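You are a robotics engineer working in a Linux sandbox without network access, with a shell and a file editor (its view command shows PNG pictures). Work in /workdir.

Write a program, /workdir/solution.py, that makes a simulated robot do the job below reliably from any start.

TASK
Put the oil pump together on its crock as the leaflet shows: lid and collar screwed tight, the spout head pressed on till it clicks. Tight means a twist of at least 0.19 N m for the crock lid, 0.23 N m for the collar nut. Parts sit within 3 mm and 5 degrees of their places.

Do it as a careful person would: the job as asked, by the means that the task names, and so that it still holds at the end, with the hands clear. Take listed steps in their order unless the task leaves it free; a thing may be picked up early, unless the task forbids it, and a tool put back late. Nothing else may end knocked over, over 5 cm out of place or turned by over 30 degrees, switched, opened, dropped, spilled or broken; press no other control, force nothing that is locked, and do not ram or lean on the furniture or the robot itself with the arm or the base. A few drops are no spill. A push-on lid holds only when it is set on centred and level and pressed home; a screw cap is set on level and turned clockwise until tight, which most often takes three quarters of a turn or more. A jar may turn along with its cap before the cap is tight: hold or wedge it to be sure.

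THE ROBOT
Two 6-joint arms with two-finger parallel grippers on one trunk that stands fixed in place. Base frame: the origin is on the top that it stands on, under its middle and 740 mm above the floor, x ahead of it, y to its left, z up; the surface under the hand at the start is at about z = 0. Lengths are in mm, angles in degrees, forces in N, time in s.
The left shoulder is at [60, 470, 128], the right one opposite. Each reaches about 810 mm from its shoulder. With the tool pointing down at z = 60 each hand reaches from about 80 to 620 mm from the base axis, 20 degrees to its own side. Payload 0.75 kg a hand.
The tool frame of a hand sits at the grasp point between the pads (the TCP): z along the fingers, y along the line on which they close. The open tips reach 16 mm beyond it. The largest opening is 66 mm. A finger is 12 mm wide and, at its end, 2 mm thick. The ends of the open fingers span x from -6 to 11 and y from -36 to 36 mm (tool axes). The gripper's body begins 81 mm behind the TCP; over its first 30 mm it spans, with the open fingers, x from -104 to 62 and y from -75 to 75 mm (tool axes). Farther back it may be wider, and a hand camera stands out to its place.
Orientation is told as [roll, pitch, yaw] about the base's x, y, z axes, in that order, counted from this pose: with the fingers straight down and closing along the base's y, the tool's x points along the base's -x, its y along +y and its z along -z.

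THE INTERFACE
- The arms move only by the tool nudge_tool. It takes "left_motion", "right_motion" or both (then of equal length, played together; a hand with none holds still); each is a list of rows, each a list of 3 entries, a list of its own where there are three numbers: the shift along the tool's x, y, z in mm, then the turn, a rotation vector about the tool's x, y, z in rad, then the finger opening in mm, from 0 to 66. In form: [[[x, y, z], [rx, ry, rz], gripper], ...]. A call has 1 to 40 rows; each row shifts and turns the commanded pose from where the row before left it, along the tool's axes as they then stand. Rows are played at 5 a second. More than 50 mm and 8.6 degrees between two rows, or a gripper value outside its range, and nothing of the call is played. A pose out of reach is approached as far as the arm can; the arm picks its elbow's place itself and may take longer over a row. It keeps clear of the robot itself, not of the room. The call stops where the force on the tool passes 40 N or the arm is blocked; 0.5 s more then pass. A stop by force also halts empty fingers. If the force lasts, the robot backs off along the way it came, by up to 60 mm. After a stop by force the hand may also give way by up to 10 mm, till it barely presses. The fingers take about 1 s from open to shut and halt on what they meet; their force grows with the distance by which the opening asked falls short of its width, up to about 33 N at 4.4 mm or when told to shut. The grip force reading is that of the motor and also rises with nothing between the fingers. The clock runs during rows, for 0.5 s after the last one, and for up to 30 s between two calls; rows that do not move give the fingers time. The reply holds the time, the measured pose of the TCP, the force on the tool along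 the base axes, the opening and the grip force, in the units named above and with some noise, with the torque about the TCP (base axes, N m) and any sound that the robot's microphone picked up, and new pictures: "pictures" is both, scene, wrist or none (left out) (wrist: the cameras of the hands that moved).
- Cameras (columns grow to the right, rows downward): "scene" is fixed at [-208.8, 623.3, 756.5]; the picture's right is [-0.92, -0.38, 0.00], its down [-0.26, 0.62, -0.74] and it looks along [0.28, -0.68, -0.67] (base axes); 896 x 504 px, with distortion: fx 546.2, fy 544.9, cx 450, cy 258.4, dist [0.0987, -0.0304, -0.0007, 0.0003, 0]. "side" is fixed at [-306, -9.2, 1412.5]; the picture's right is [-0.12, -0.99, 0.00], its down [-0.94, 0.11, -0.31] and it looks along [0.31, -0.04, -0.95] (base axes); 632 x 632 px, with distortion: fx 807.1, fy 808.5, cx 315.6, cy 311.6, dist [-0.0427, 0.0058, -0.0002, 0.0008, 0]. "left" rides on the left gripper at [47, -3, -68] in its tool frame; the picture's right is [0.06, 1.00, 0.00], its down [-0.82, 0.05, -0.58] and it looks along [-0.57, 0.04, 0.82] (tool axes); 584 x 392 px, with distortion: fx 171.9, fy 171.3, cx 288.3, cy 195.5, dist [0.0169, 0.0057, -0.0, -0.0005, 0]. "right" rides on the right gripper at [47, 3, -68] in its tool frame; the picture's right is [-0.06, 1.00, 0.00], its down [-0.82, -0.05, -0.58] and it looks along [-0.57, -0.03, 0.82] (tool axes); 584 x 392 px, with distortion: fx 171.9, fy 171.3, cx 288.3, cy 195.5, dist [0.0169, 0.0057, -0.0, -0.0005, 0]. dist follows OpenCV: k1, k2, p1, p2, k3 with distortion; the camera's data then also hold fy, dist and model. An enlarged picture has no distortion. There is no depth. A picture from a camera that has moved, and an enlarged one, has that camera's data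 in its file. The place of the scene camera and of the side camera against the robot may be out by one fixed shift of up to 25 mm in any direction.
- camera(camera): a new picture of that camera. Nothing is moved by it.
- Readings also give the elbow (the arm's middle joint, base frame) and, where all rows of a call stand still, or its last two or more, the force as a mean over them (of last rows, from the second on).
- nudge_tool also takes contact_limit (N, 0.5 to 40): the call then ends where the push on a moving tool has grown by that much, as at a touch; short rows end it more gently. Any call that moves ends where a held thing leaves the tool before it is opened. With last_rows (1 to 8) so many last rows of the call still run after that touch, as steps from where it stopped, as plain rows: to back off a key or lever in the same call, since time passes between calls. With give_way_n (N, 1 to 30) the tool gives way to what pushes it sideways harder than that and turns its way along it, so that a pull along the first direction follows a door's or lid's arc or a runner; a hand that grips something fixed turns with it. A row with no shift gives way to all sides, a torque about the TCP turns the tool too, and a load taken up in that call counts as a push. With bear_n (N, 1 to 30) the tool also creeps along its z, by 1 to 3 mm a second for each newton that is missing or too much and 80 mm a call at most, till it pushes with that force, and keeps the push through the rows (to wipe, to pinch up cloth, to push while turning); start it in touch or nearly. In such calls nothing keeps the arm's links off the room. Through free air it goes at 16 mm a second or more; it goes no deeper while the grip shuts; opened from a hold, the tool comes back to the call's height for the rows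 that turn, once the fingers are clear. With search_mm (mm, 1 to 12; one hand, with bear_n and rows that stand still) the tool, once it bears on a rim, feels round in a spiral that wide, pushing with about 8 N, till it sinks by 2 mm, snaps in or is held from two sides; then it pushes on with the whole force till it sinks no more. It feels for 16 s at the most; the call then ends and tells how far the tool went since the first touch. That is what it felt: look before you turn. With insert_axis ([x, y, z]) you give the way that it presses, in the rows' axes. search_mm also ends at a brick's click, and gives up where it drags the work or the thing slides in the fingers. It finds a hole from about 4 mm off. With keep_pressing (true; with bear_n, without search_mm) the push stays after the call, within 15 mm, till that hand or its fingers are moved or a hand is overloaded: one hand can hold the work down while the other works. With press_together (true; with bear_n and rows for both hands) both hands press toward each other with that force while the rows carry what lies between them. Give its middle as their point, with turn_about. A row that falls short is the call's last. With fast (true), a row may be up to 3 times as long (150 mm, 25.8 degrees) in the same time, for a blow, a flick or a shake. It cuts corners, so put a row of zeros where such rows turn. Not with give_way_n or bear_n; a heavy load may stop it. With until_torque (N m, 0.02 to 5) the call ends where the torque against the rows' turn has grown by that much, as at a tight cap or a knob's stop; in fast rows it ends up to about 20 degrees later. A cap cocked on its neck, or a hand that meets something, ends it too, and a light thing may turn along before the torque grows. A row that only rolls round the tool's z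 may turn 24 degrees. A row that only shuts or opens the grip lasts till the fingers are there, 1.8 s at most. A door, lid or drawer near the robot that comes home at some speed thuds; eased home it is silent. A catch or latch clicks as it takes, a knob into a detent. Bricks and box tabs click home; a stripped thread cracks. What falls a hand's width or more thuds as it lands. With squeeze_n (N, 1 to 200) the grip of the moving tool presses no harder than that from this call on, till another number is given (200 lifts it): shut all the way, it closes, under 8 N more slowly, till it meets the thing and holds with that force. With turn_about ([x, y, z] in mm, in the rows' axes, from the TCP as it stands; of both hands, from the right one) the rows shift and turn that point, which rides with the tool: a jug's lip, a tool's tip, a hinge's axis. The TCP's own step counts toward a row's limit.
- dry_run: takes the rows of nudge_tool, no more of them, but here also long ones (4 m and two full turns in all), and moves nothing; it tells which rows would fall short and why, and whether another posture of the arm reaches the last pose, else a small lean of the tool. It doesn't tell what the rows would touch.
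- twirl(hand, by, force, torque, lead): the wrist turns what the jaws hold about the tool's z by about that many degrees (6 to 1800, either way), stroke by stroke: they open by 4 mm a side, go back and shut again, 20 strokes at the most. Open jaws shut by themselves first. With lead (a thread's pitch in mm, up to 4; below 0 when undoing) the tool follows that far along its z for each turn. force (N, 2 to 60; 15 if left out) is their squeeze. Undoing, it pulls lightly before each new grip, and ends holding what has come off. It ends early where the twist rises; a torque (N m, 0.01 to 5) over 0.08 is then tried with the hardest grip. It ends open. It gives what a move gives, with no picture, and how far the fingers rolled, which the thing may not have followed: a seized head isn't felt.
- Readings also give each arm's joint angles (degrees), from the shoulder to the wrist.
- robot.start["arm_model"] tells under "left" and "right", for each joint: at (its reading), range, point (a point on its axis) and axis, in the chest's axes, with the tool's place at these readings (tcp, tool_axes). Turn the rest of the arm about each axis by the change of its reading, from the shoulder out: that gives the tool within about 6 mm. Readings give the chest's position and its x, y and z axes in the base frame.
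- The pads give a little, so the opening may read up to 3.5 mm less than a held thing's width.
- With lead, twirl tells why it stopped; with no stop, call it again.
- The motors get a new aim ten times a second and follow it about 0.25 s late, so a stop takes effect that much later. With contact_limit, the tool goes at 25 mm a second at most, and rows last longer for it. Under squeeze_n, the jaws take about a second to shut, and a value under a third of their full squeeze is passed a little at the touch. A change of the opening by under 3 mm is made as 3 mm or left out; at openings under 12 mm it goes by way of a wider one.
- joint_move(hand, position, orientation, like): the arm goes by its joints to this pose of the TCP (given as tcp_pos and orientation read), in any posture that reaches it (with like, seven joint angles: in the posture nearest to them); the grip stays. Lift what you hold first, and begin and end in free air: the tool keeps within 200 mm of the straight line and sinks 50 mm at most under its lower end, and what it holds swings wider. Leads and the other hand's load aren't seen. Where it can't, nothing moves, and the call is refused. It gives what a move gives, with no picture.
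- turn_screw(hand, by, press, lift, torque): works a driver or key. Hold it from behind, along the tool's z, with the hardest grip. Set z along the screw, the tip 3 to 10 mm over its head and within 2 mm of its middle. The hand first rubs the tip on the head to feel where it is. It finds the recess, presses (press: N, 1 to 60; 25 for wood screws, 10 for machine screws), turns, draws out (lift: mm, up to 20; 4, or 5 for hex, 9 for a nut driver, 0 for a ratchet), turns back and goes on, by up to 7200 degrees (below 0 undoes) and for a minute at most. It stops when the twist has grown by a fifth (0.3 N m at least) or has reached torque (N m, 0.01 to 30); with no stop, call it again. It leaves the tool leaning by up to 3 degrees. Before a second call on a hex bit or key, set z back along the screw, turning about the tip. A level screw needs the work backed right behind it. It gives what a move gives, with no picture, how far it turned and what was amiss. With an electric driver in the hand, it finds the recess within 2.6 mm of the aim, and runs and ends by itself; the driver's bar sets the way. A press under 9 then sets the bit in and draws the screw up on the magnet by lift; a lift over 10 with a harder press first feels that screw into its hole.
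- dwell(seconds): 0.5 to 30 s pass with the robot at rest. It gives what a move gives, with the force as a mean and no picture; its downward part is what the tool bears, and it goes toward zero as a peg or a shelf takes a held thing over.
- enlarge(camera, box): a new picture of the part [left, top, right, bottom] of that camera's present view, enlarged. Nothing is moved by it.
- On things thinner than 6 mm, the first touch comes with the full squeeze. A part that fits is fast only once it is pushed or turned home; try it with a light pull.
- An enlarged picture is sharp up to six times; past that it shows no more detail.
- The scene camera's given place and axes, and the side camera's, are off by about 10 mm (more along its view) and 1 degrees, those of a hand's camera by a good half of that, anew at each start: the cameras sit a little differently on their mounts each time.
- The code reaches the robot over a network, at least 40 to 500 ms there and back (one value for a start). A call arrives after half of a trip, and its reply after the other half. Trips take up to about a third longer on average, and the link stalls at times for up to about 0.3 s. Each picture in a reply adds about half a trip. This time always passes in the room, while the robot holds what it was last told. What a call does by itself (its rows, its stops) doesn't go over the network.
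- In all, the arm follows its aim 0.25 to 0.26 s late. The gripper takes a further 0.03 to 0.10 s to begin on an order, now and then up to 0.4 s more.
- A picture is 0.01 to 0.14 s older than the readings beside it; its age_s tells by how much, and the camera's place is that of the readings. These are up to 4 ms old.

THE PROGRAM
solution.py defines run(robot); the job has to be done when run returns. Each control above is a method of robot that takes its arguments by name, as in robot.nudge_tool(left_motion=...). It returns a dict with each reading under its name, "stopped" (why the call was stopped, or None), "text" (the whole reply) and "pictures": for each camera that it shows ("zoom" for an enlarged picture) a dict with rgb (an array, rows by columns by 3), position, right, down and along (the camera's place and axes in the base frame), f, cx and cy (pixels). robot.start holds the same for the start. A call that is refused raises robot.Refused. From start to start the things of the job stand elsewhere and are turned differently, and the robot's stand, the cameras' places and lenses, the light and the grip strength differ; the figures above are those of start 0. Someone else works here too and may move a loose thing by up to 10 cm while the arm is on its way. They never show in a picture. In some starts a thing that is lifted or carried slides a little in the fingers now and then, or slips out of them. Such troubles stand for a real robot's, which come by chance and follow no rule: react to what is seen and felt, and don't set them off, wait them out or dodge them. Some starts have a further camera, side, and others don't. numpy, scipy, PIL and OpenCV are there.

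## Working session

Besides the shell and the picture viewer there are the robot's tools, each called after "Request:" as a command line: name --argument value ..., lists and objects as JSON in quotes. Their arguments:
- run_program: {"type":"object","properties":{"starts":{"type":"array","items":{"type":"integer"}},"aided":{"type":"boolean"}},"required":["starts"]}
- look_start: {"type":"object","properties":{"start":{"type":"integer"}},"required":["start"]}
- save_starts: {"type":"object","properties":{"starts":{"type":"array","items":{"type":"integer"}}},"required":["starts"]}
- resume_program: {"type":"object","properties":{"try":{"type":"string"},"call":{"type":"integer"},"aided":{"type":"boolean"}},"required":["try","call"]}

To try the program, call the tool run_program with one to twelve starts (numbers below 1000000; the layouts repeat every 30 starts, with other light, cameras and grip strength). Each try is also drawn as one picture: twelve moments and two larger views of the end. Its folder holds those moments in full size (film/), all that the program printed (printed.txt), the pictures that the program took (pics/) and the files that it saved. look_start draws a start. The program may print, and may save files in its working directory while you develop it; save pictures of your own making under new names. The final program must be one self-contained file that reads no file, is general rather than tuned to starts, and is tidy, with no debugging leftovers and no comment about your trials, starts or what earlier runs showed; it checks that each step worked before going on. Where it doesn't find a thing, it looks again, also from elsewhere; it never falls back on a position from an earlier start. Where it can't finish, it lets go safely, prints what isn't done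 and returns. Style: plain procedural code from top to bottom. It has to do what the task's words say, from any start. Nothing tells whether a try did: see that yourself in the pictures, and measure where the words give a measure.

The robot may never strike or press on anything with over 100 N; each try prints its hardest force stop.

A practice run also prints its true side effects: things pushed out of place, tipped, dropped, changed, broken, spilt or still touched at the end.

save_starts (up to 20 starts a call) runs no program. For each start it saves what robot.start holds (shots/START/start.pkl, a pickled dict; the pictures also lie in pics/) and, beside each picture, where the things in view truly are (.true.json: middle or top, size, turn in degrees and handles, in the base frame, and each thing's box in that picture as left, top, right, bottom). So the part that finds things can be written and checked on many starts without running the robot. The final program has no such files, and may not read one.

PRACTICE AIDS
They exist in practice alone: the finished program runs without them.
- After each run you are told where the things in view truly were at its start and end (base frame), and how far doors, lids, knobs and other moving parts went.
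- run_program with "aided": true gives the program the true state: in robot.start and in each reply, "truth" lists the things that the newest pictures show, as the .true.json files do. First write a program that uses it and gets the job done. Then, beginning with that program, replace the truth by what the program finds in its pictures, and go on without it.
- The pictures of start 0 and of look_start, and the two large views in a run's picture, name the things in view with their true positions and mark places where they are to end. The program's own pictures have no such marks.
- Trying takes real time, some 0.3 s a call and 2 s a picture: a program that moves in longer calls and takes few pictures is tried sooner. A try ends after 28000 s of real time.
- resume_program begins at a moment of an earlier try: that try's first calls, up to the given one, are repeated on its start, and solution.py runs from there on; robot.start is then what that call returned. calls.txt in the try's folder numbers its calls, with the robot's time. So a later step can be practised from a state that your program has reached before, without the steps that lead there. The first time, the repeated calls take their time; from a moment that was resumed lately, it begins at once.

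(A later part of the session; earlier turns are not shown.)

```bash
cd /workdir && sed -n 1,330p solution.py
```

```text
import re

import cv2
import numpy as np
from scipy.spatial.transform import Rotation

UP = np.array([0.0, 0.0, 1.0])
SIDE = {"left": 1, "right": -1}
OTHER = {"left": "right", "right": "left"}


class Mishap(Exception):
    """A step that did not work."""


# ---------------------------------------------------------------- geometry

def unit(v):
    return np.asarray(v, float) / (np.linalg.norm(v, axis=-1, keepdims=True) + 1e-12)


def angle(a, b):
    return np.degrees(np.arccos(np.clip(unit(a) @ unit(b), -1, 1)))


def heading(degrees):
    return np.array([np.cos(np.radians(degrees)), np.sin(np.radians(degrees)), 0.0])


def bearing(v):
    return np.degrees(np.arctan2(v[1], v[0]))


def wrap(degrees):
    return (degrees + 180) % 360 - 180


def frame(position=(0, 0, 0), rotation=None):
    pose = np.eye(4)
    pose[:3, 3] = position
    if rotation is not None:
        pose[:3, :3] = rotation
    return pose


def turn(vector):
    """The rotation matrix of a rotation vector in degrees."""
    return cv2.Rodrigues(np.radians(np.asarray(vector, float)))[0]


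def turn_of(rotation):
    return np.degrees(Rotation.from_matrix(rotation).as_rotvec())


def turn_onto(a, b):
    """The shortest rotation that takes direction a to direction b."""
    return turn(unit(np.cross(a, b)) * angle(a, b))


def step(six):
    """A pose from a rotation vector and a shift."""
    return frame(six[3:6], turn(six[:3]))


def step_of(pose):
    return np.r_[turn_of(pose[:3, :3]), pose[:3, 3]]


def inverse(pose):
    return frame(-pose[:3, :3].T @ pose[:3, 3], pose[:3, :3].T)


def carry(pose, points):
    return np.asarray(points, float) @ pose[:3, :3].T + pose[:3, 3]


def shifted(pose, shift):
    return frame(shift) @ pose


def pointing(z, x):
    """Axes with the given z, and with x as near to the given one as can be."""
    z = unit(z)
    y = unit(np.cross(z, x))
    return np.c_[np.cross(y, z), y, z]


def tool_down(position, yaw, lean=0.0):
    """A tool pose with the fingers down, turned by yaw; lean tips them toward the camera's side."""
    return frame(position, turn([0, 0, yaw]) @ turn([0, 180 + lean, 0]))


# ---------------------------------------------------------------- arm kinematics

def make_arm(start, hand):
    """The state of one arm: its geometry, its calibration and what it was last told."""
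    model = start["arm_model"][hand]
    points = np.array(model["point"], float)
    upper, fore = points[3] - points[1], points[5] - points[3]
    picture = start["pictures"][hand]
    arm = {"name": hand, "side": SIDE[hand], "grip": 66.0, "load": None, "cast": np.zeros(3, np.float32),
           "shoulder": points[1] + start["chest position"],
           "links": np.linalg.norm([upper, fore, model["tcp"] - points[5]], axis=1),
           "crook": angle(upper, UP) * np.sign(upper[:2] @ fore[:2]) - model["at"][1],
           "limits": np.array(model["range"], float)[[0, 1, 3, 4, 5, 6]],
           "lag": np.zeros(6), "offsets": np.zeros(6), "mount_error": np.zeros(6), "bias": np.zeros(3)}
    arm["lens"] = {"focal": picture["f"], "centre": np.array([picture["cx"], picture["cy"]]), "dist": None,
                   "size": np.array(picture["rgb"].shape[1::-1])}
    note_readings(arm, start)
    arm["mount"] = inverse(arm["read"]) @ camera_pose(picture)
    return arm


def note_readings(arm, reply):
    hand = arm["name"]
    rotation = Rotation.from_euler("xyz", reply[hand + "_orientation"], degrees=True).as_matrix()
    arm["read"] = frame(reply[hand + "_tcp_pos"] - arm["bias"], rotation @ turn([0, 180, 0]))
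    arm["joints"] = joints_for(arm, arm["read"], np.array(reply[hand + "_joint angles"])[[0, 1, 3, 4, 5, 6]])
    arm["width"] = reply[hand + "_gripper_width"]
    arm["force"] = np.array(reply[hand + "_force"], float)


def arm_points(arm, joints):
    """The elbow, the wrist and the tool's pose at these joint angles."""
    mirror = -arm["side"]
    upper, fore, hand = arm["links"]
    base = turn([0, 0, mirror * joints[0]])
    forearm = base @ turn([0, joints[1] + joints[2], 0])
    elbow = arm["shoulder"] + upper * (base @ turn([0, joints[1] + arm["crook"], 0]))[:, 2]
    wrist = elbow + fore * forearm[:, 2]
    tool = forearm @ turn([0, 0, mirror * joints[3]]) @ turn([0, joints[4], 0]) @ turn([0, 0, mirror * joints[5]])
    return elbow, wrist, frame(wrist + hand * tool[:, 2], tool)


def joints_for(arm, pose, near=None):
    """The joint angles for a tool pose, with the wrist bent down unless near says otherwise."""
    mirror = -arm["side"]
    upper, fore, hand = arm["links"]
    wrist = pose[:3, 3] - hand * pose[:3, 2] - arm["shoulder"]
    reach = np.linalg.norm(wrist)
    corner = np.degrees(np.arccos(np.clip([(upper ** 2 + reach ** 2 - fore ** 2) / (2 * upper * reach),
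                                           (reach ** 2 - upper ** 2 - fore ** 2) / (2 * upper * fore)], -1, 1)))
    lift = angle(wrist, UP) - corner[0] - arm["crook"]
    bend = corner[1] + arm["crook"]
    rest = (turn([0, 0, bearing(wrist)]) @ turn([0, lift + bend, 0])).T @ pose[:3, :3]
    joints = np.array([mirror * bearing(wrist), lift, bend, mirror * bearing(rest[:, 2]), angle(rest[:, 2], UP),
                       mirror * bearing([-rest[2, 0], rest[2, 1]])])
    if near is not None and abs(wrap(joints[3] - near[3])) > 90:
        joints[3:] = wrap(joints[3] + 180), -joints[4], wrap(joints[5] + 180)
    return joints


def true_tool(arm, joints=None):
    """Where the tool truly is at these readings of the joints."""
    return arm_points(arm, (arm["joints"] if joints is None else joints) + arm["offsets"])[2]


# ---------------------------------------------------------------- pictures

def camera_pose(picture):
    return frame(picture["position"], pointing(picture["along"], picture["right"]))


def make_view(picture, arm=None):
    """A picture with its lens and, from a hand's camera, the arm's state when it was taken."""
    view = {"rgb": picture["rgb"], "given": camera_pose(picture), "maps": {},
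            "focal": np.array([picture["f"], picture.get("fy", picture["f"])], float),
            "centre": np.array([picture["cx"], picture["cy"]], float), "dist": picture.get("dist"),
            "arm": arm, "width": None, "slack": np.zeros(6)}
    if arm is not None:
        view["joints"] = joints_for(arm, view["given"] @ inverse(arm["mount"]), arm["joints"])
        view["width"], view["read"] = arm["width"], arm["read"]
    return view


def camera_on_tool(arm):
    return arm["mount"] @ step(arm["mount_error"])


def eye_pose(view):
    """The calibrated pose of a view's camera."""
    if view["arm"] is None:
        return view["given"] @ step(view["slack"])
    return true_tool(view["arm"], view["joints"] + view["slack"]) @ camera_on_tool(view["arm"])


def project(view, points):
    """The pixels of points that are given in the camera's frame."""
    xy = points[..., :2] / np.maximum(points[..., 2:], 1.0)
    if view["dist"] is not None:
        k1, k2, p1, p2, k3 = view["dist"]
        x, y = xy[..., 0], xy[..., 1]
        r2 = np.minimum(x * x + y * y, 2.0 if view["arm"] is None else 5.0)
        xy = xy * (1 + r2 * (k1 + r2 * (k2 + r2 * k3)))[..., None] + np.stack(
            [2 * p1 * x * y + p2 * (r2 + 2 * x * x), p1 * (r2 + 2 * y * y) + 2 * p2 * x * y], -1)
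    return xy * view["focal"] + view["centre"]


def blurred(image, blur):
    return cv2.GaussianBlur(image, (0, 0), blur) if blur else image


def ramp(values, low, high):
    return np.clip((values - low) / (high - low), 0, 1).astype(np.float32)


def free_map(view):
    """1 where the picture shows the room, 0 where the hand's own fingers are."""
    free = np.ones(view["rgb"].shape[:2], np.uint8)
    if view["width"] is not None:
        tool = inverse(camera_on_tool(view["arm"]))
        for sign in (-1, 1):
            corners = (FINGER + [0, view["width"] / 2, 0]) * [1, sign, 1]
            pixels = project(dict(view, dist=None), carry(tool, corners))
            cv2.fillConvexPoly(free, cv2.convexHull(np.clip(pixels, -9000, 9000).astype(np.int32)), 0)
    return cv2.erode(free, np.ones((7, 7)), borderValue=0).astype(np.float32)


def log_map(view):
    return np.log(np.arange(15, 271, dtype=np.float32))[view["rgb"]]


def colour_map(view, kind):
    """How much each pixel looks like the given kind of surface, from 0 to 1."""
    red, green, blue = cv2.split(blurred(log_map(view), 0.8) - view["arm"]["cast"])
    if kind == "green":
        return ramp(green - red, -0.15, 0.3) * ramp(green - blue, -0.05, 0.1)
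    if kind == "blue":
        return ramp(blue - red, -0.25, 0.45) * ramp(blue - green, -0.15, 0.05)
    if kind == "red":
        return ramp(red - green, 0.35, 0.7)
    if kind == "grey":
        return ramp(np.abs(red - blue) + np.abs(2 * green - red - blue), 0.32, 0.08)
    return (np.float32(5.6) - np.maximum(np.maximum(red, green), blue)) / 2


def grain_map(view):
    """The direction and the strength of the edge at each pixel, as the three entries of a tensor."""
    dx, dy = (cv2.Sobel(blurred(log_map(view), 0.8), -1, *order) / 8 for order in ((1, 0), (0, 1)))
    tensor = np.stack([dx * dx, dx * dy, dy * dy], -1).sum(2)
    return tensor * (free_map(view) / (tensor[..., 0] + tensor[..., 2] + 0.05 ** 2))[..., None]


def sample(view, kind, pixels, blur=0.0):
    """A map of a picture at these pixels, zero outside it; the last map of each kind is kept, in 16 bits."""
    if view["maps"].get(kind, [None])[0] != blur:
        maker = {"free": free_map, "log": log_map, "grain": grain_map}.get(kind)
        view["maps"][kind] = blur, np.int16(4096 * blurred(maker(view) if maker else colour_map(view, kind), blur))
    image, count = view["maps"][kind][1], pixels.size // 2
    grid = np.pad(np.float32(np.clip(pixels, -9, 9999)).reshape(-1, 2), ((0, 256 - count % 256), (0, 0)))
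    values = cv2.remap(image, grid.reshape(-1, 256, 2), None, cv2.INTER_LINEAR).reshape(len(grid), -1)
    return values[:count].reshape(pixels.shape[:-1] + image.shape[2:]) / np.float32(4096)


# ---------------------------------------------------------------- outlines of the things

def lathe(profile, faint=()):
    """A solid of revolution from its section (radius, height); the circles in faint show no edge."""
    profile = np.array(profile, float)
    inside = np.zeros((int(profile[:, 1].max() * 4) + 9, int(profile[:, 0].max() * 4) + 5), np.uint8)
    cv2.fillPoly(inside, [np.round((profile + [0, 1]) * 64).astype(np.int32)], 1, shift=4)
    inside = cv2.erode(inside, np.ones((3, 3), np.uint8), borderType=cv2.BORDER_REPLICATE) > 0
    drums = [(max(r0, r1), z0, z1) for (r0, z0), (r1, z1) in zip(profile, profile[1:]) if z1 > z0]
    return {"kind": "lathe", "profile": profile, "faint": faint, "inside": inside, "drums": drums, "cue": "log",
            "bounds": profile.max(0), "size": float(np.hypot(2 * profile[:, 0].max(), profile[:, 1].max()))}


def hidden_by(shape, points, eye):
    """Which points lie behind or in a solid of revolution; all in the solid's frame."""
    way = unit(eye - points)
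    nearest = np.maximum(-((points - [0, 0, shape["profile"][:, 1].max() / 2]) * way).sum(1) - shape["size"] / 2, 0)
    distance = nearest[:, None] + np.r_[np.arange(0.8, 6, 0.8), np.arange(6, shape["size"], 2.0)]
    ray = points[:, None] + way[:, None] * distance[..., None]
    rows, columns = shape["inside"].shape
    row = np.clip((ray[..., 2] * 4 + 4.5).astype(int), 0, rows - 1)
    column = np.clip((np.hypot(ray[..., 0], ray[..., 1]) * 4 + 0.5).astype(int), 0, columns - 1)
    return shape["inside"][row, column].any(1)


def lathe_outline(shape, eye, gap):
    """The circles and the flanks of a solid of revolution that can be seen from the eye."""
    profile, points, tangents = shape["profile"], [], []
    for index, (radius, height) in enumerate(profile):
        if radius > 0 and index not in shape["faint"]:
            around = np.linspace(0, 2 * np.pi, max(16, int(2 * np.pi * radius / gap)), endpoint=False)
            points.append(np.c_[radius * np.cos(around), radius * np.sin(around), height + 0 * around])
            tangents.append(np.c_[-np.sin(around), np.cos(around), 0 * around])
    for (r0, z0), (r1, z1) in zip(profile[:-1], profile[1:]):
        if z1 - z0 < 2:
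            continue
        cosine = (r0 + (r1 - r0) / (z1 - z0) * (eye[2] - z0)) / (np.hypot(eye[0], eye[1]) + 1e-6)
        if abs(cosine) < 1:
            count = max(1, int((z1 - z0) / gap * np.hypot(*unit(eye - [0, 0, z0])[:2])))
            for sign in (-1, 1):
                out = heading(bearing(eye) + sign * np.degrees(np.arccos(cosine)))
                along = (r1 - r0) * out + (z1 - z0) * UP
                points.append(r0 * out + z0 * UP + np.outer((np.arange(count) + 0.5) / count, along))
                tangents.append(np.tile(unit(along), (count, 1)))
    points, tangents = np.vstack(points), np.vstack(tangents)
    seen = ~hidden_by(shape, points, eye)
    return points[seen], tangents[seen]


def board_outline(shape, eye, gap):
    """A board's outline against the table, counterclockwise; its edges are rounded."""
    points, tangents = [], []
    for index in range(4):
        out, along = heading(90 * index), heading(90 * index + 90)
        half, length = shape["half"][index % 2] - BOARD_ROUNDING, shape["half"][1 - index % 2] - 6
        height = BOARD_ROUNDING if eye @ out > half else BOARD_TOP - BOARD_ROUNDING
        middle = half * out + height * UP
        middle = middle + BOARD_ROUNDING * unit(np.cross(along, eye - middle))
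        steps = np.arange(-length, length, 2 * gap)
        points.append(middle + np.outer(steps, along))
        tangents.append(np.tile(along, (len(steps), 1)))
    return np.vstack(points), np.vstack(tangents)


def along_lines(lines, gap):
    """Points and directions along straight lines, each given by its two ends."""
    counts = [max(1, int(np.linalg.norm(end - begin) / gap)) for begin, end in lines]
    return (np.vstack([begin + np.outer((np.arange(n) + 0.5) / n, end - begin) for (begin, end), n in zip(lines, counts)]),
            np.vstack([np.tile(unit(end - begin), (n, 1)) for (begin, end), n in zip(lines, counts)]))


def finger_outline(shape, gap):
    """The edges of both fingers that the hand's camera sees against the room, counterclockwise."""
    corners = FINGER + [0, shape["width"] / 2, 0]
    chain = np.array([0.6 * corners[2] + 0.4 * corners[6], corners[2], corners[0], corners[1],
                      0.6 * corners[1] + 0.4 * corners[5]])
```

```bash
cd /workdir && sed -n 330,700p solution.py
```

```text
                      0.6 * corners[1] + 0.4 * corners[5]])
    mirrored = chain[::-1] * [1, -1, 1]
    return along_lines(list(zip(chain[:-1], chain[1:])) + list(zip(mirrored[:-1], mirrored[1:])), gap)


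def leaflet_outline(shape, gap):
    """The foot of the leaflet's face and the lower part of its sides."""
    left, right = np.array([[0, shape["half"], 0], [0, -shape["half"], 0.0]])
    return along_lines([(left + 0.4 * shape["rise"], left), (left, right), (right, right + 0.4 * shape["rise"])], gap)


def ball_outline(shape, eye, gap):
    """The rim of a disc that faces the eye."""
    radius, height = shape["disc"]
    axes = pointing(eye - height * UP, [1, 0.1, 0])
    rim = np.array([heading(degrees) for degrees in range(0, 360, 12)])
    return height * UP + radius * rim @ axes.T, np.cross(UP, rim) @ axes.T


def tube_outline(shape, eye, gap):
    """The flanks of the spout's tube."""
    lines = []
    for begin, end in zip(shape["tube"][:-1], shape["tube"][1:]):
        aside = shape["bore"] * unit(np.cross(end - begin, eye - begin))
        lines += [(begin + aside, end + aside), (end - aside, begin - aside)]
    points, tangents = along_lines(lines, gap)
    seen = ~hidden_by(shape, points, eye)
    return points[seen], tangents[seen]


def outline(shape, eye, gap):
    """Points on a thing's visible edges and the edges' directions, in the thing's frame."""
    if shape["kind"] == "board":
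        return board_outline(shape, eye, gap)
    if shape["kind"] == "fingers":
        return finger_outline(shape, gap)
    if shape["kind"] == "leaflet":
        return leaflet_outline(shape, gap)
    if shape["kind"] == "ball":
        return ball_outline(shape, eye, gap)
    parts = [lathe_outline(shape, eye, gap)] + ([tube_outline(shape, eye, gap)] if "tube" in shape else [])
    return np.vstack([part[0] for part in parts]), np.vstack([part[1] for part in parts])


# ---------------------------------------------------------------- fitting outlines to pictures

def edge_profiles(view, shape, seen_at, reach, hiders=()):
    """The edge strength across a thing's outline, as far as reach (mm) to either side of it.

    The hiders are shapes that may be in front of it, with their poses in its frame."""
    eye = inverse(seen_at)[:3, 3]
    pixel = np.linalg.norm(eye) / view["focal"][0]
    points, tangents = outline(shape, eye, max(1.0, 4 * pixel, reach / 3))
    local = carry(seen_at, points)
    pixels = project(view, local)
    keep = (local[:, 2] > 15) & (sample(view, "free", pixels) > 0.99)
    for other, other_at in hiders:
        keep[keep] = ~hidden_by(other, carry(inverse(other_at), points[keep]), carry(inverse(other_at), eye))
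    if keep.sum() < 6:
        return None
    points, tangents, local, pixels = points[keep], tangents[keep], local[keep], pixels[keep]
    motion = np.stack([project(view, local + 0.1 * axis) - pixels for axis in seen_at[:3, :3].T], 1) * 10
    along = unit(np.einsum("nk,nkj->nj", tangents, motion))
    across = np.c_[-along[:, 1], along[:, 0]]
    pull = np.einsum("nkj,nj->nk", motion, across)
    scale = np.median(np.linalg.norm(pull, axis=1))
    spacing = max(0.5, max(reach * scale, 3.0) / 12)
    offsets = np.arange(-25, 26) * spacing
    blur = 0.8 * 2 ** np.round(np.log2(max(spacing, 1.0)))
    lines = pixels[:, None] + across[:, None] * offsets[:, None]
    values = sum(sample(view, shape["cue"], lines + shift * along[:, None], blur) for shift in (-1.7, 0, 1.7)) / 3
    change = values[:, 2:] - values[:, :-2]
    strength = np.linalg.norm(change, axis=2) if change.ndim == 3 else np.maximum(-0.3 * change, 0)
    strength *= sample(view, "free", lines)[:, 1:-1] > 0.99
    before, peak, after = strength[:, :-2], strength[:, 1:-1], strength[:, 2:]
    is_peak = (peak > before) & (peak >= after) & (before > 0) & (after > 0)
    places = offsets[2:-2] + spacing * 0.5 * (before - after) / np.minimum(before - 2 * peak + after, -1e-9) * is_peak
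    return {"jacobian": np.c_[np.radians(np.cross(points, pull)), pull], "places": places, "pixels": pixels,
            "worth": is_peak * peak ** 2 / (peak ** 2 + 0.035 ** 2), "spread": max(reach * scale, 1.2),
            "noise": max(0.5, 0.15 * scale, 0.2 * reach * scale), "points": points, "across": across}


def nearest_edges(edges, moved, spread):
    """For each outline point, the place and the weight of the edge that suits it best."""
    weights = edges["worth"] * np.exp(-0.5 * ((edges["places"] - moved[:, None]) / spread) ** 2)
    rows, best = np.arange(len(moved)), weights.argmax(1)
    return edges["places"][rows, best], weights[rows, best]


def fit_edges(pairs, place, deviations, reaches, values=None):
    """Finds the values with which the things' outlines lie on the pictures' edges.

    pairs lists (view, shape, hiders), and place(values) gives each shape's pose in its view's
    camera. The values are drawn toward zero by their standard deviations. Returns the values
    and, for each pair, the share of the outline that found an edge and the count of its points."""
    deviations = np.asarray(deviations, float)
    values = np.zeros(len(deviations)) if values is None else values.copy()
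    for reach in reaches:
        poses = place(values)
        back = [inverse(pose) for pose in poses]
        slopes = np.zeros((len(pairs), 6, len(values)))
        for index in range(len(values)):
            moved = np.array(back) @ np.array(place(values + 1e-3 * (np.arange(len(values)) == index)))
            slopes[:, :3, index] = np.degrees(moved[:, [2, 0, 1], [1, 2, 0]]) * 1e3
            slopes[:, 3:, index] = moved[:, :3, 3] * 1e3
        found = [edge_profiles(view, shape, pose, reach * shape.get("closeness", 1), hiders)
                 for (view, shape, hiders), pose in zip(pairs, poses)]
        change, support = np.zeros(len(values)), np.zeros((len(pairs), 2))
        for narrowing in (1.0, 0.85, 0.7, 0.6, 0.5, 0.5):
            matrix, vector = np.diag(deviations ** -2), -values / deviations ** 2
            for index, (edges, slope) in enumerate(zip(found, slopes)):
                if edges is not None:
                    jacobian = edges["jacobian"]
                    places, weights = nearest_edges(edges, jacobian @ (slope @ change), edges["spread"] * narrowing)
                    support[index] = weights.mean(), len(weights)
                    weighted = jacobian.T * weights / edges["noise"] ** 2
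                    matrix += slope.T @ (weighted @ jacobian) @ slope
                    vector += slope.T @ (weighted @ places)
            change = np.linalg.solve(matrix, vector)
        values += change
    place(values)
    return values, support


def share_found(support):
    """The share of all outline points of a fit that found an edge."""
    return support[:, 0] @ support[:, 1] / (support[:, 1].sum() + 5)


# ---------------------------------------------------------------- the things and the gripper

BOARD_TOP, BOARD_ROUNDING = 8.0, 1.5
FINGER = np.array([[8.5, 0, 16], [-1.4, 0, 16], [8.5, 1.56, 16], [-1.4, 1.56, 16],
                   [22.7, 0, -55], [-14, 0, -55], [22.7, 33.1, -55], [-14, 33.1, -55]])
SHAPES = {
    "blue": {"kind": "board", "half": (130, 100), "cue": "blue", "colour": (-0.25, 0.01, 0.24), "holders": []},
    "green": {"kind": "board", "half": (120, 90), "cue": "green", "colour": (-0.15, 0.18, -0.03),
              "holders": [(-50, -40, 16.5, 20), (65, 45, 16.5, 18), (-50, 45, 11, 11.5), (65, -40, 20.5, 30)]},
    "leaflet": {"kind": "leaflet", "half": 210, "rise": np.array([134.0, 0, 265]), "depth": 193, "cue": "log",
                "bounds": (60, 0)},
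    "crock": lathe([(0, 0), (54, 0), (54, 3), (58, 5), (58, 82), (55.2, 89.2), (45.8, 92.8), (46.2, 106), (44.2, 108),
                    (40, 108), (39, 89.5), (50, 80), (50, 10), (0, 10)], (1, 2, 11, 12)),
    "lid": lathe([(47, 0), (51, 0), (51.3, 14.4), (50.9, 17.5), (27.2, 18), (26.9, 33), (20.5, 32.5), (20.6, 44.9),
                  (19.6, 46), (17.4, 46), (17.7, 36), (17, 12), (47, 12)], (0, 11, 12)),
    "collar": lathe([(21.9, 0), (25, 0), (25.2, 22.5), (8.2, 22.5), (6.6, 20.7), (6.6, 18.9), (8.2, 17.7), (21, 17.7),
                     (21, 1.1)], (7,)),
    "barrel": lathe([(0, 0), (12.6, 0), (15.6, 4), (15.6, 112.5), (20, 112.5), (20, 120), (13.7, 120), (12.4, 116),
                     (12.4, 10), (0, 10)], (8,)),
    "rod": lathe([(0, 0), (12, 0), (12, 6), (12, 9), (12, 14), (6, 14), (6, 92), (4.5, 95), (0, 95)]),
    "spring": lathe([(9.9, 1), (11.5, 1), (11.5, 51), (9.9, 51)], (0,)),
    "ball": dict(lathe([(0, 0), (6.4, 2.6), (9, 9), (6.4, 15.4), (0, 18)]), kind="ball", cue="grey", disc=(6.5, 12)),
    "spout": dict(lathe([(0, 0), (17.7, 0), (17.7, 13.8), (22, 20), (22, 29), (18, 33), (0, 33)]),
                  tube=np.array([[22, 0, 24], [69.7, 0, 24], [79.4, 0, 9.2]]), bore=4.3),
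}
# At rest, the ball's rim mirrors the table and only the grey disc inside it stands out; in the fingers its rim shows.
SHAPES["held ball"] = dict(SHAPES["ball"], cue="log", disc=(9, 9))

# The parts in the leaflet's order: the height at which each ends up, what it goes into or over, and how far it must
# have gone past the top of that before it is let go, if the fingers can follow so far.
STEPS = {"lid": (94, "crock", 3.5), "barrel": (28, "lid", 25), "ball": (31, "barrel", 25), "spring": (52, "barrel", 25),
         "rod": (104, "barrel", 25), "collar": (131, "rod", 56), "spout": (185, "rod", 2.5)}
TWIST, PITCH, BEARING = {"lid": 0.19, "collar": 0.23}, {"lid": 4, "collar": 3}, {"lid": 16, "collar": 10}
# The least score with which a part counts as seen, loose on the table and on the stack.
SEEN_LOOSE = {"lid": 0.62, "barrel": 0.65, "ball": 0.4, "spring": 0.72, "rod": 0.7, "collar": 0.66, "spout": 0.8}
SEEN_STACKED = {"lid": 0.42, "barrel": 0.35, "rod": 0.47, "collar": 0.55, "spout": 0.48}
SQUEEZE = {"lid": 200, "barrel": 22, "ball": 12, "spring": 20, "rod": 25, "collar": 200, "spout": 200}
ON_BLUE, ON_GREEN = ("spout", "lid", "collar"), ("barrel", "rod", "spring", "ball")
INSIDE = ("ball", "spring")
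SPOUT_YAW = 179
HOVER = 7

# The ways in which a thing may rest: its roll, its pitch, the height of its middle and the yaws worth trying.
ALL_ROUND = range(0, 360, 10)
RESTS = {
    "leaflet": [(0, 0, 0, range(-30, 31, 2))],
    "crock": [(0, 0, 54, [0])],
    "lid": [(0, 0, 23, [0])],
    "lid on the crock": [(0, 0, 117, [0])],
    "collar": [(0, 0, 11, [0]), (180, 0, 11, [0]), (0, 90, 25, range(0, 180, 10))],
    "ball": [(0, 0, 9, [0])],
    "barrel": [(0, 0, 60, [0]), (0, 88, 15, ALL_ROUND)],
    "rod": [(0, 0, 47.5, [0]), (0, 94, 9, ALL_ROUND)],
    "spring": [(0, 0, 25.5, [0]), (0, 90, 11.5, range(0, 180, 10))],
    "spout": [(0, 0, 16.5, ALL_ROUND), (180, 0, 16.5, ALL_ROUND), (80, 0, 20, ALL_ROUND), (-80, 0, 20, ALL_ROUND)],
}


def middle_of(name):
    return frame(SHAPES[name]["bounds"][1] / 2 * UP)


def centre_of(name, pose):
    return (pose @ middle_of(name))[:3, 3]


def top_of(name, pose):
    return carry(pose, SHAPES[name]["bounds"][1] * UP)


def is_lying(pose):
    return pose[2, 2] < 0.8


def end_for_end(name):
    return middle_of(name) @ step([180, 0, 0, 0, 0, 0]) @ inverse(middle_of(name))


def around(name, pose, margin=0):
    """Points that enclose a thing with a margin."""
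    radius, height = SHAPES[name]["bounds"]
    ring = np.array([(radius + margin) * heading(degrees) for degrees in range(0, 360, 30)])
    return carry(pose, np.vstack([ring + z * UP for z in np.linspace(0, height, 5)] + [SHAPES[name].get("tube", ring)]))


def off_drum(points, radius, bottom, top):
    """The distance of points from an upright cylinder; below zero inside it."""
    out = np.hypot(points[..., 0], points[..., 1]) - radius
    over = np.maximum(points[..., 2] - top, bottom - points[..., 2])
    return np.hypot(np.maximum(out, 0), np.maximum(over, 0)) + np.minimum(np.maximum(out, over), 0)


def off_line(points, begin, end):
    share = np.clip((points - begin) @ (end - begin) / np.sum((end - begin) ** 2), 0, 1)
    return np.linalg.norm(points - begin - share[..., None] * (end - begin), axis=-1)


def off_thing(points, name, pose):
    """The distance of points from a thing."""
    shape, local = SHAPES[name], carry(inverse(pose), points)
    x, y, z = np.moveaxis(local, -1, 0)
    if shape["kind"] == "board":
        gaps = [np.maximum(np.maximum(abs(x) - shape["half"][0], abs(y) - shape["half"][1]), z - BOARD_TOP)]
        gaps += [off_drum(local - [hx, hy, 0], radius, 0, top) for hx, hy, radius, top in shape["holders"]]
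    elif shape["kind"] == "leaflet":
        front = local @ unit(np.cross(shape["rise"], [0, 1, 0]))
        gaps = [np.max([front, abs(y) - shape["half"], x - shape["depth"], z - shape["rise"][2]], 0)]
    else:
        gaps = [off_drum(local, *drum) for drum in shape["drums"]]
    if "tube" in shape:
        gaps += [off_line(local, *ends) - shape["bore"] for ends in zip(shape["tube"], shape["tube"][1:])]
    return np.min(gaps, 0)


def off_robot(points, spread=0):
    """The distance of points from the camera mast and the arms' bases, these made wider by spread."""
    gaps = [off_drum(points, 50, 0, 60), off_line(points, np.zeros(3), np.array([-330.0, 0, 1200])) - 30]
    for side in (-1, 1):
        local = points - [60, 470 * side, 0]
        gaps += [off_drum(local, 100 + spread, 0, 42 + spread), off_drum(local, 52 + spread, 0, 120 + spread)]
    return np.min(gaps, 0)


# ---------------------------------------------------------------- calibration

BOARD_OF = {"left": "blue", "right": "green"}


def views_of(views, hand):
    return [view for view in views if view["arm"]["name"] == hand]


def rough_board(views, name):
    """The place on the table where a board's colour fills its rectangle best."""
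    xs, ys = np.arange(-200, 600, 5.0), np.arange(-650, 650, 5.0)
    colour = table_map(views, name, xs, ys, BOARD_TOP).real
    colour = (colour / (np.percentile(colour, 98) + 0.01) - 0.4).astype(np.float32)
    patch = np.stack(np.broadcast_arrays(np.arange(-165, 166, 5)[None], np.arange(-165, 166, 5)[:, None], 0), -1)
    best = (-np.inf, None)
    for yaw in range(-90, 90, 3):
        inside = (np.abs((patch @ turn([0, 0, yaw]))[..., :2]) < SHAPES[name]["half"]).all(-1)
        _, score, _, (column, row) = cv2.minMaxLoc(cv2.filter2D(colour, -1, np.float32(inside / inside.sum())))
        if score > best[0]:
            best = (score, frame([xs[column], ys[row], 0], turn([0, 0, yaw])))
    return best[1]


def finger_view(views):
    """The fingers against a plain ground: the brighter end of what each pixel showed in these views."""
    rgb = np.sort([view["rgb"] for view in views], axis=0)[int(0.7 * len(views))]
    shape = {"kind": "fingers", "cue": "dark", "width": np.mean([view["width"] for view in views])}
    return dict(views[0], rgb=rgb, maps={}, width=None), shape


def remove_bias(arm, views):
    """Parts the fixed error of the tool's position readings from the camera's given place on the tool."""
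    matrix = np.vstack([np.c_[view["read"][:3, :3], -np.eye(3)] for view in views] + [0.3 * np.eye(6)[3:]])
    gaps = np.concatenate([(view["given"] - view["read"])[:3, 3] for view in views] + [np.zeros(3)])
    arm["mount"][:3, 3], bias = np.linalg.lstsq(matrix, gaps, rcond=None)[0].reshape(2, 3)
    arm["bias"], arm["read"] = arm["bias"] + bias, shifted(arm["read"], -bias)
    for view in views:
        view["joints"] = joints_for(arm, view["given"] @ inverse(arm["mount"]), view["joints"])


def calibrate(world, views):
    """Finds each arm's joint offsets, its camera's seat and the boards from the survey's pictures."""
    arms = list(world["arms"].values())
    for arm in arms:
        arm["offsets"] = np.zeros(6)
        remove_bias(arm, views_of(views, arm["name"]))
    fingers = [finger_view(views_of(views, arm["name"])) for arm in arms]
    for arm, (view, shape) in zip(arms, fingers):
        def place_camera(values):
            arm["mount_error"] = values
            return [inverse(camera_on_tool(arm))]
        fit_edges([(view, shape, ())], place_camera, [0.4] * 3 + [5] * 3, [12, 8, 5, 3, 2, 1, 0.5])
    for view in views:
        view["maps"] = {}
    boards = {name: rough_board(views_of(views, hand), name) for hand, name in BOARD_OF.items()}

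    def place(values):
        for arm, part in zip(arms, values[6:30].reshape(2, 12)):
            arm["offsets"], arm["mount_error"] = part[:6], part[6:]
        for (name, pose), (yaw, x, y) in zip(boards.items(), values[:6].reshape(2, 3)):
            world["things"][name] = pose @ step([0, 0, yaw, x, y, 0])
        for view, slack in zip(views, values[30:].reshape(-1, 6)):
            view["slack"] = slack
        eyes = [inverse(eye_pose(view)) for view in views]
        return [eye @ world["things"][name] for eye in eyes for name in boards] + [inverse(camera_on_tool(arm)) for arm in arms]

    pairs = [(view, SHAPES[name], ()) for view in views for name in boards]
    pairs += [(view, dict(shape, closeness=0.1), ()) for view, shape in fingers]
    deviations = np.r_[[5, 30, 30] * 2, [0.5, 0.7, 0.7, 2.5, 1.5, 2.5, 0.5, 0.5, 0.5, 5, 5, 5] * 2]
    values = np.r_[np.zeros(6), np.ravel([(np.zeros(6), arm["mount_error"]) for arm in arms])]
    values, _ = fit_edges(pairs, place, deviations, [35, 28, 20, 12, 8, 5, 3, 2], values)
    deviations = np.r_[deviations, [0.1, 0.1, 0.1, 0.2, 0.2, 0.2] * len(views)]
    _, support = fit_edges(pairs, place, deviations, [2, 1.5, 1, 0.7], np.r_[values, np.zeros(6 * len(views))])
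    if share_found(support[:-2]) < 0.35:
        raise Mishap("the boards are not seen well enough to calibrate the arms")


def balance_colours(world, views):
    """Finds the colour cast of each hand's camera from the board on its side."""
    for hand, name in BOARD_OF.items():
        spots = carry(world["things"][name], [(x, y, BOARD_TOP) for x in range(-90, 91, 30) for y in range(-60, 61, 30)])
        colour = np.median(mean_over(views_of(views, hand), "log", spots), 0)
        world["arms"][hand]["cast"] = np.float32(colour - colour.mean() - SHAPES[name]["colour"])
    for view in views:
        view["maps"] = {}


# ---------------------------------------------------------------- finding things

CELL, STOREY = 2.0, 5.0


def refit(views, parts, about, deviations, reaches, hiders=()):
    """Fits things, given as (name, pose), to these views as one body; gives its move and the share of edges found.

    The deviations are those of a turn and a shift of the frame about."""
    pairs, seen_at = [], []
    for view in views:
        eye = inverse(eye_pose(view))
        for name, pose in parts:
            others = [(SHAPES[other], inverse(pose) @ at) for other, at in [*parts, *hiders] if other != name]
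            pairs.append((view, SHAPES[name], others))
            seen_at.append((eye @ about, inverse(about) @ pose))
    values, support = fit_edges(pairs, lambda values: [eye @ step(values) @ pose for eye, pose in seen_at], deviations, reaches)
    return about @ step(values) @ inverse(about), share_found(support)


def mean_over(views, kind, points):
    """The mean of a layer at these points of the room, over the views that show them."""
    total, count = 0, 0
    for view in views:
        local = carry(inverse(eye_pose(view)), points)
        pixels = project(view, local)
        seen = sample(view, "free", pixels) * (local[..., 2] > 20)
        if kind == "grain":
            uu, uv, vv = np.moveaxis(sample(view, kind, pixels, 1.3), -1, 0)
            du, dv = (np.gradient(pixels[..., k], axis=1) + 1j * np.gradient(pixels[..., k], axis=0) for k in (0, 1))
            size = uu * abs(du) ** 2 + 2 * uv * (du * dv.conj()).real + vv * abs(dv) ** 2
```

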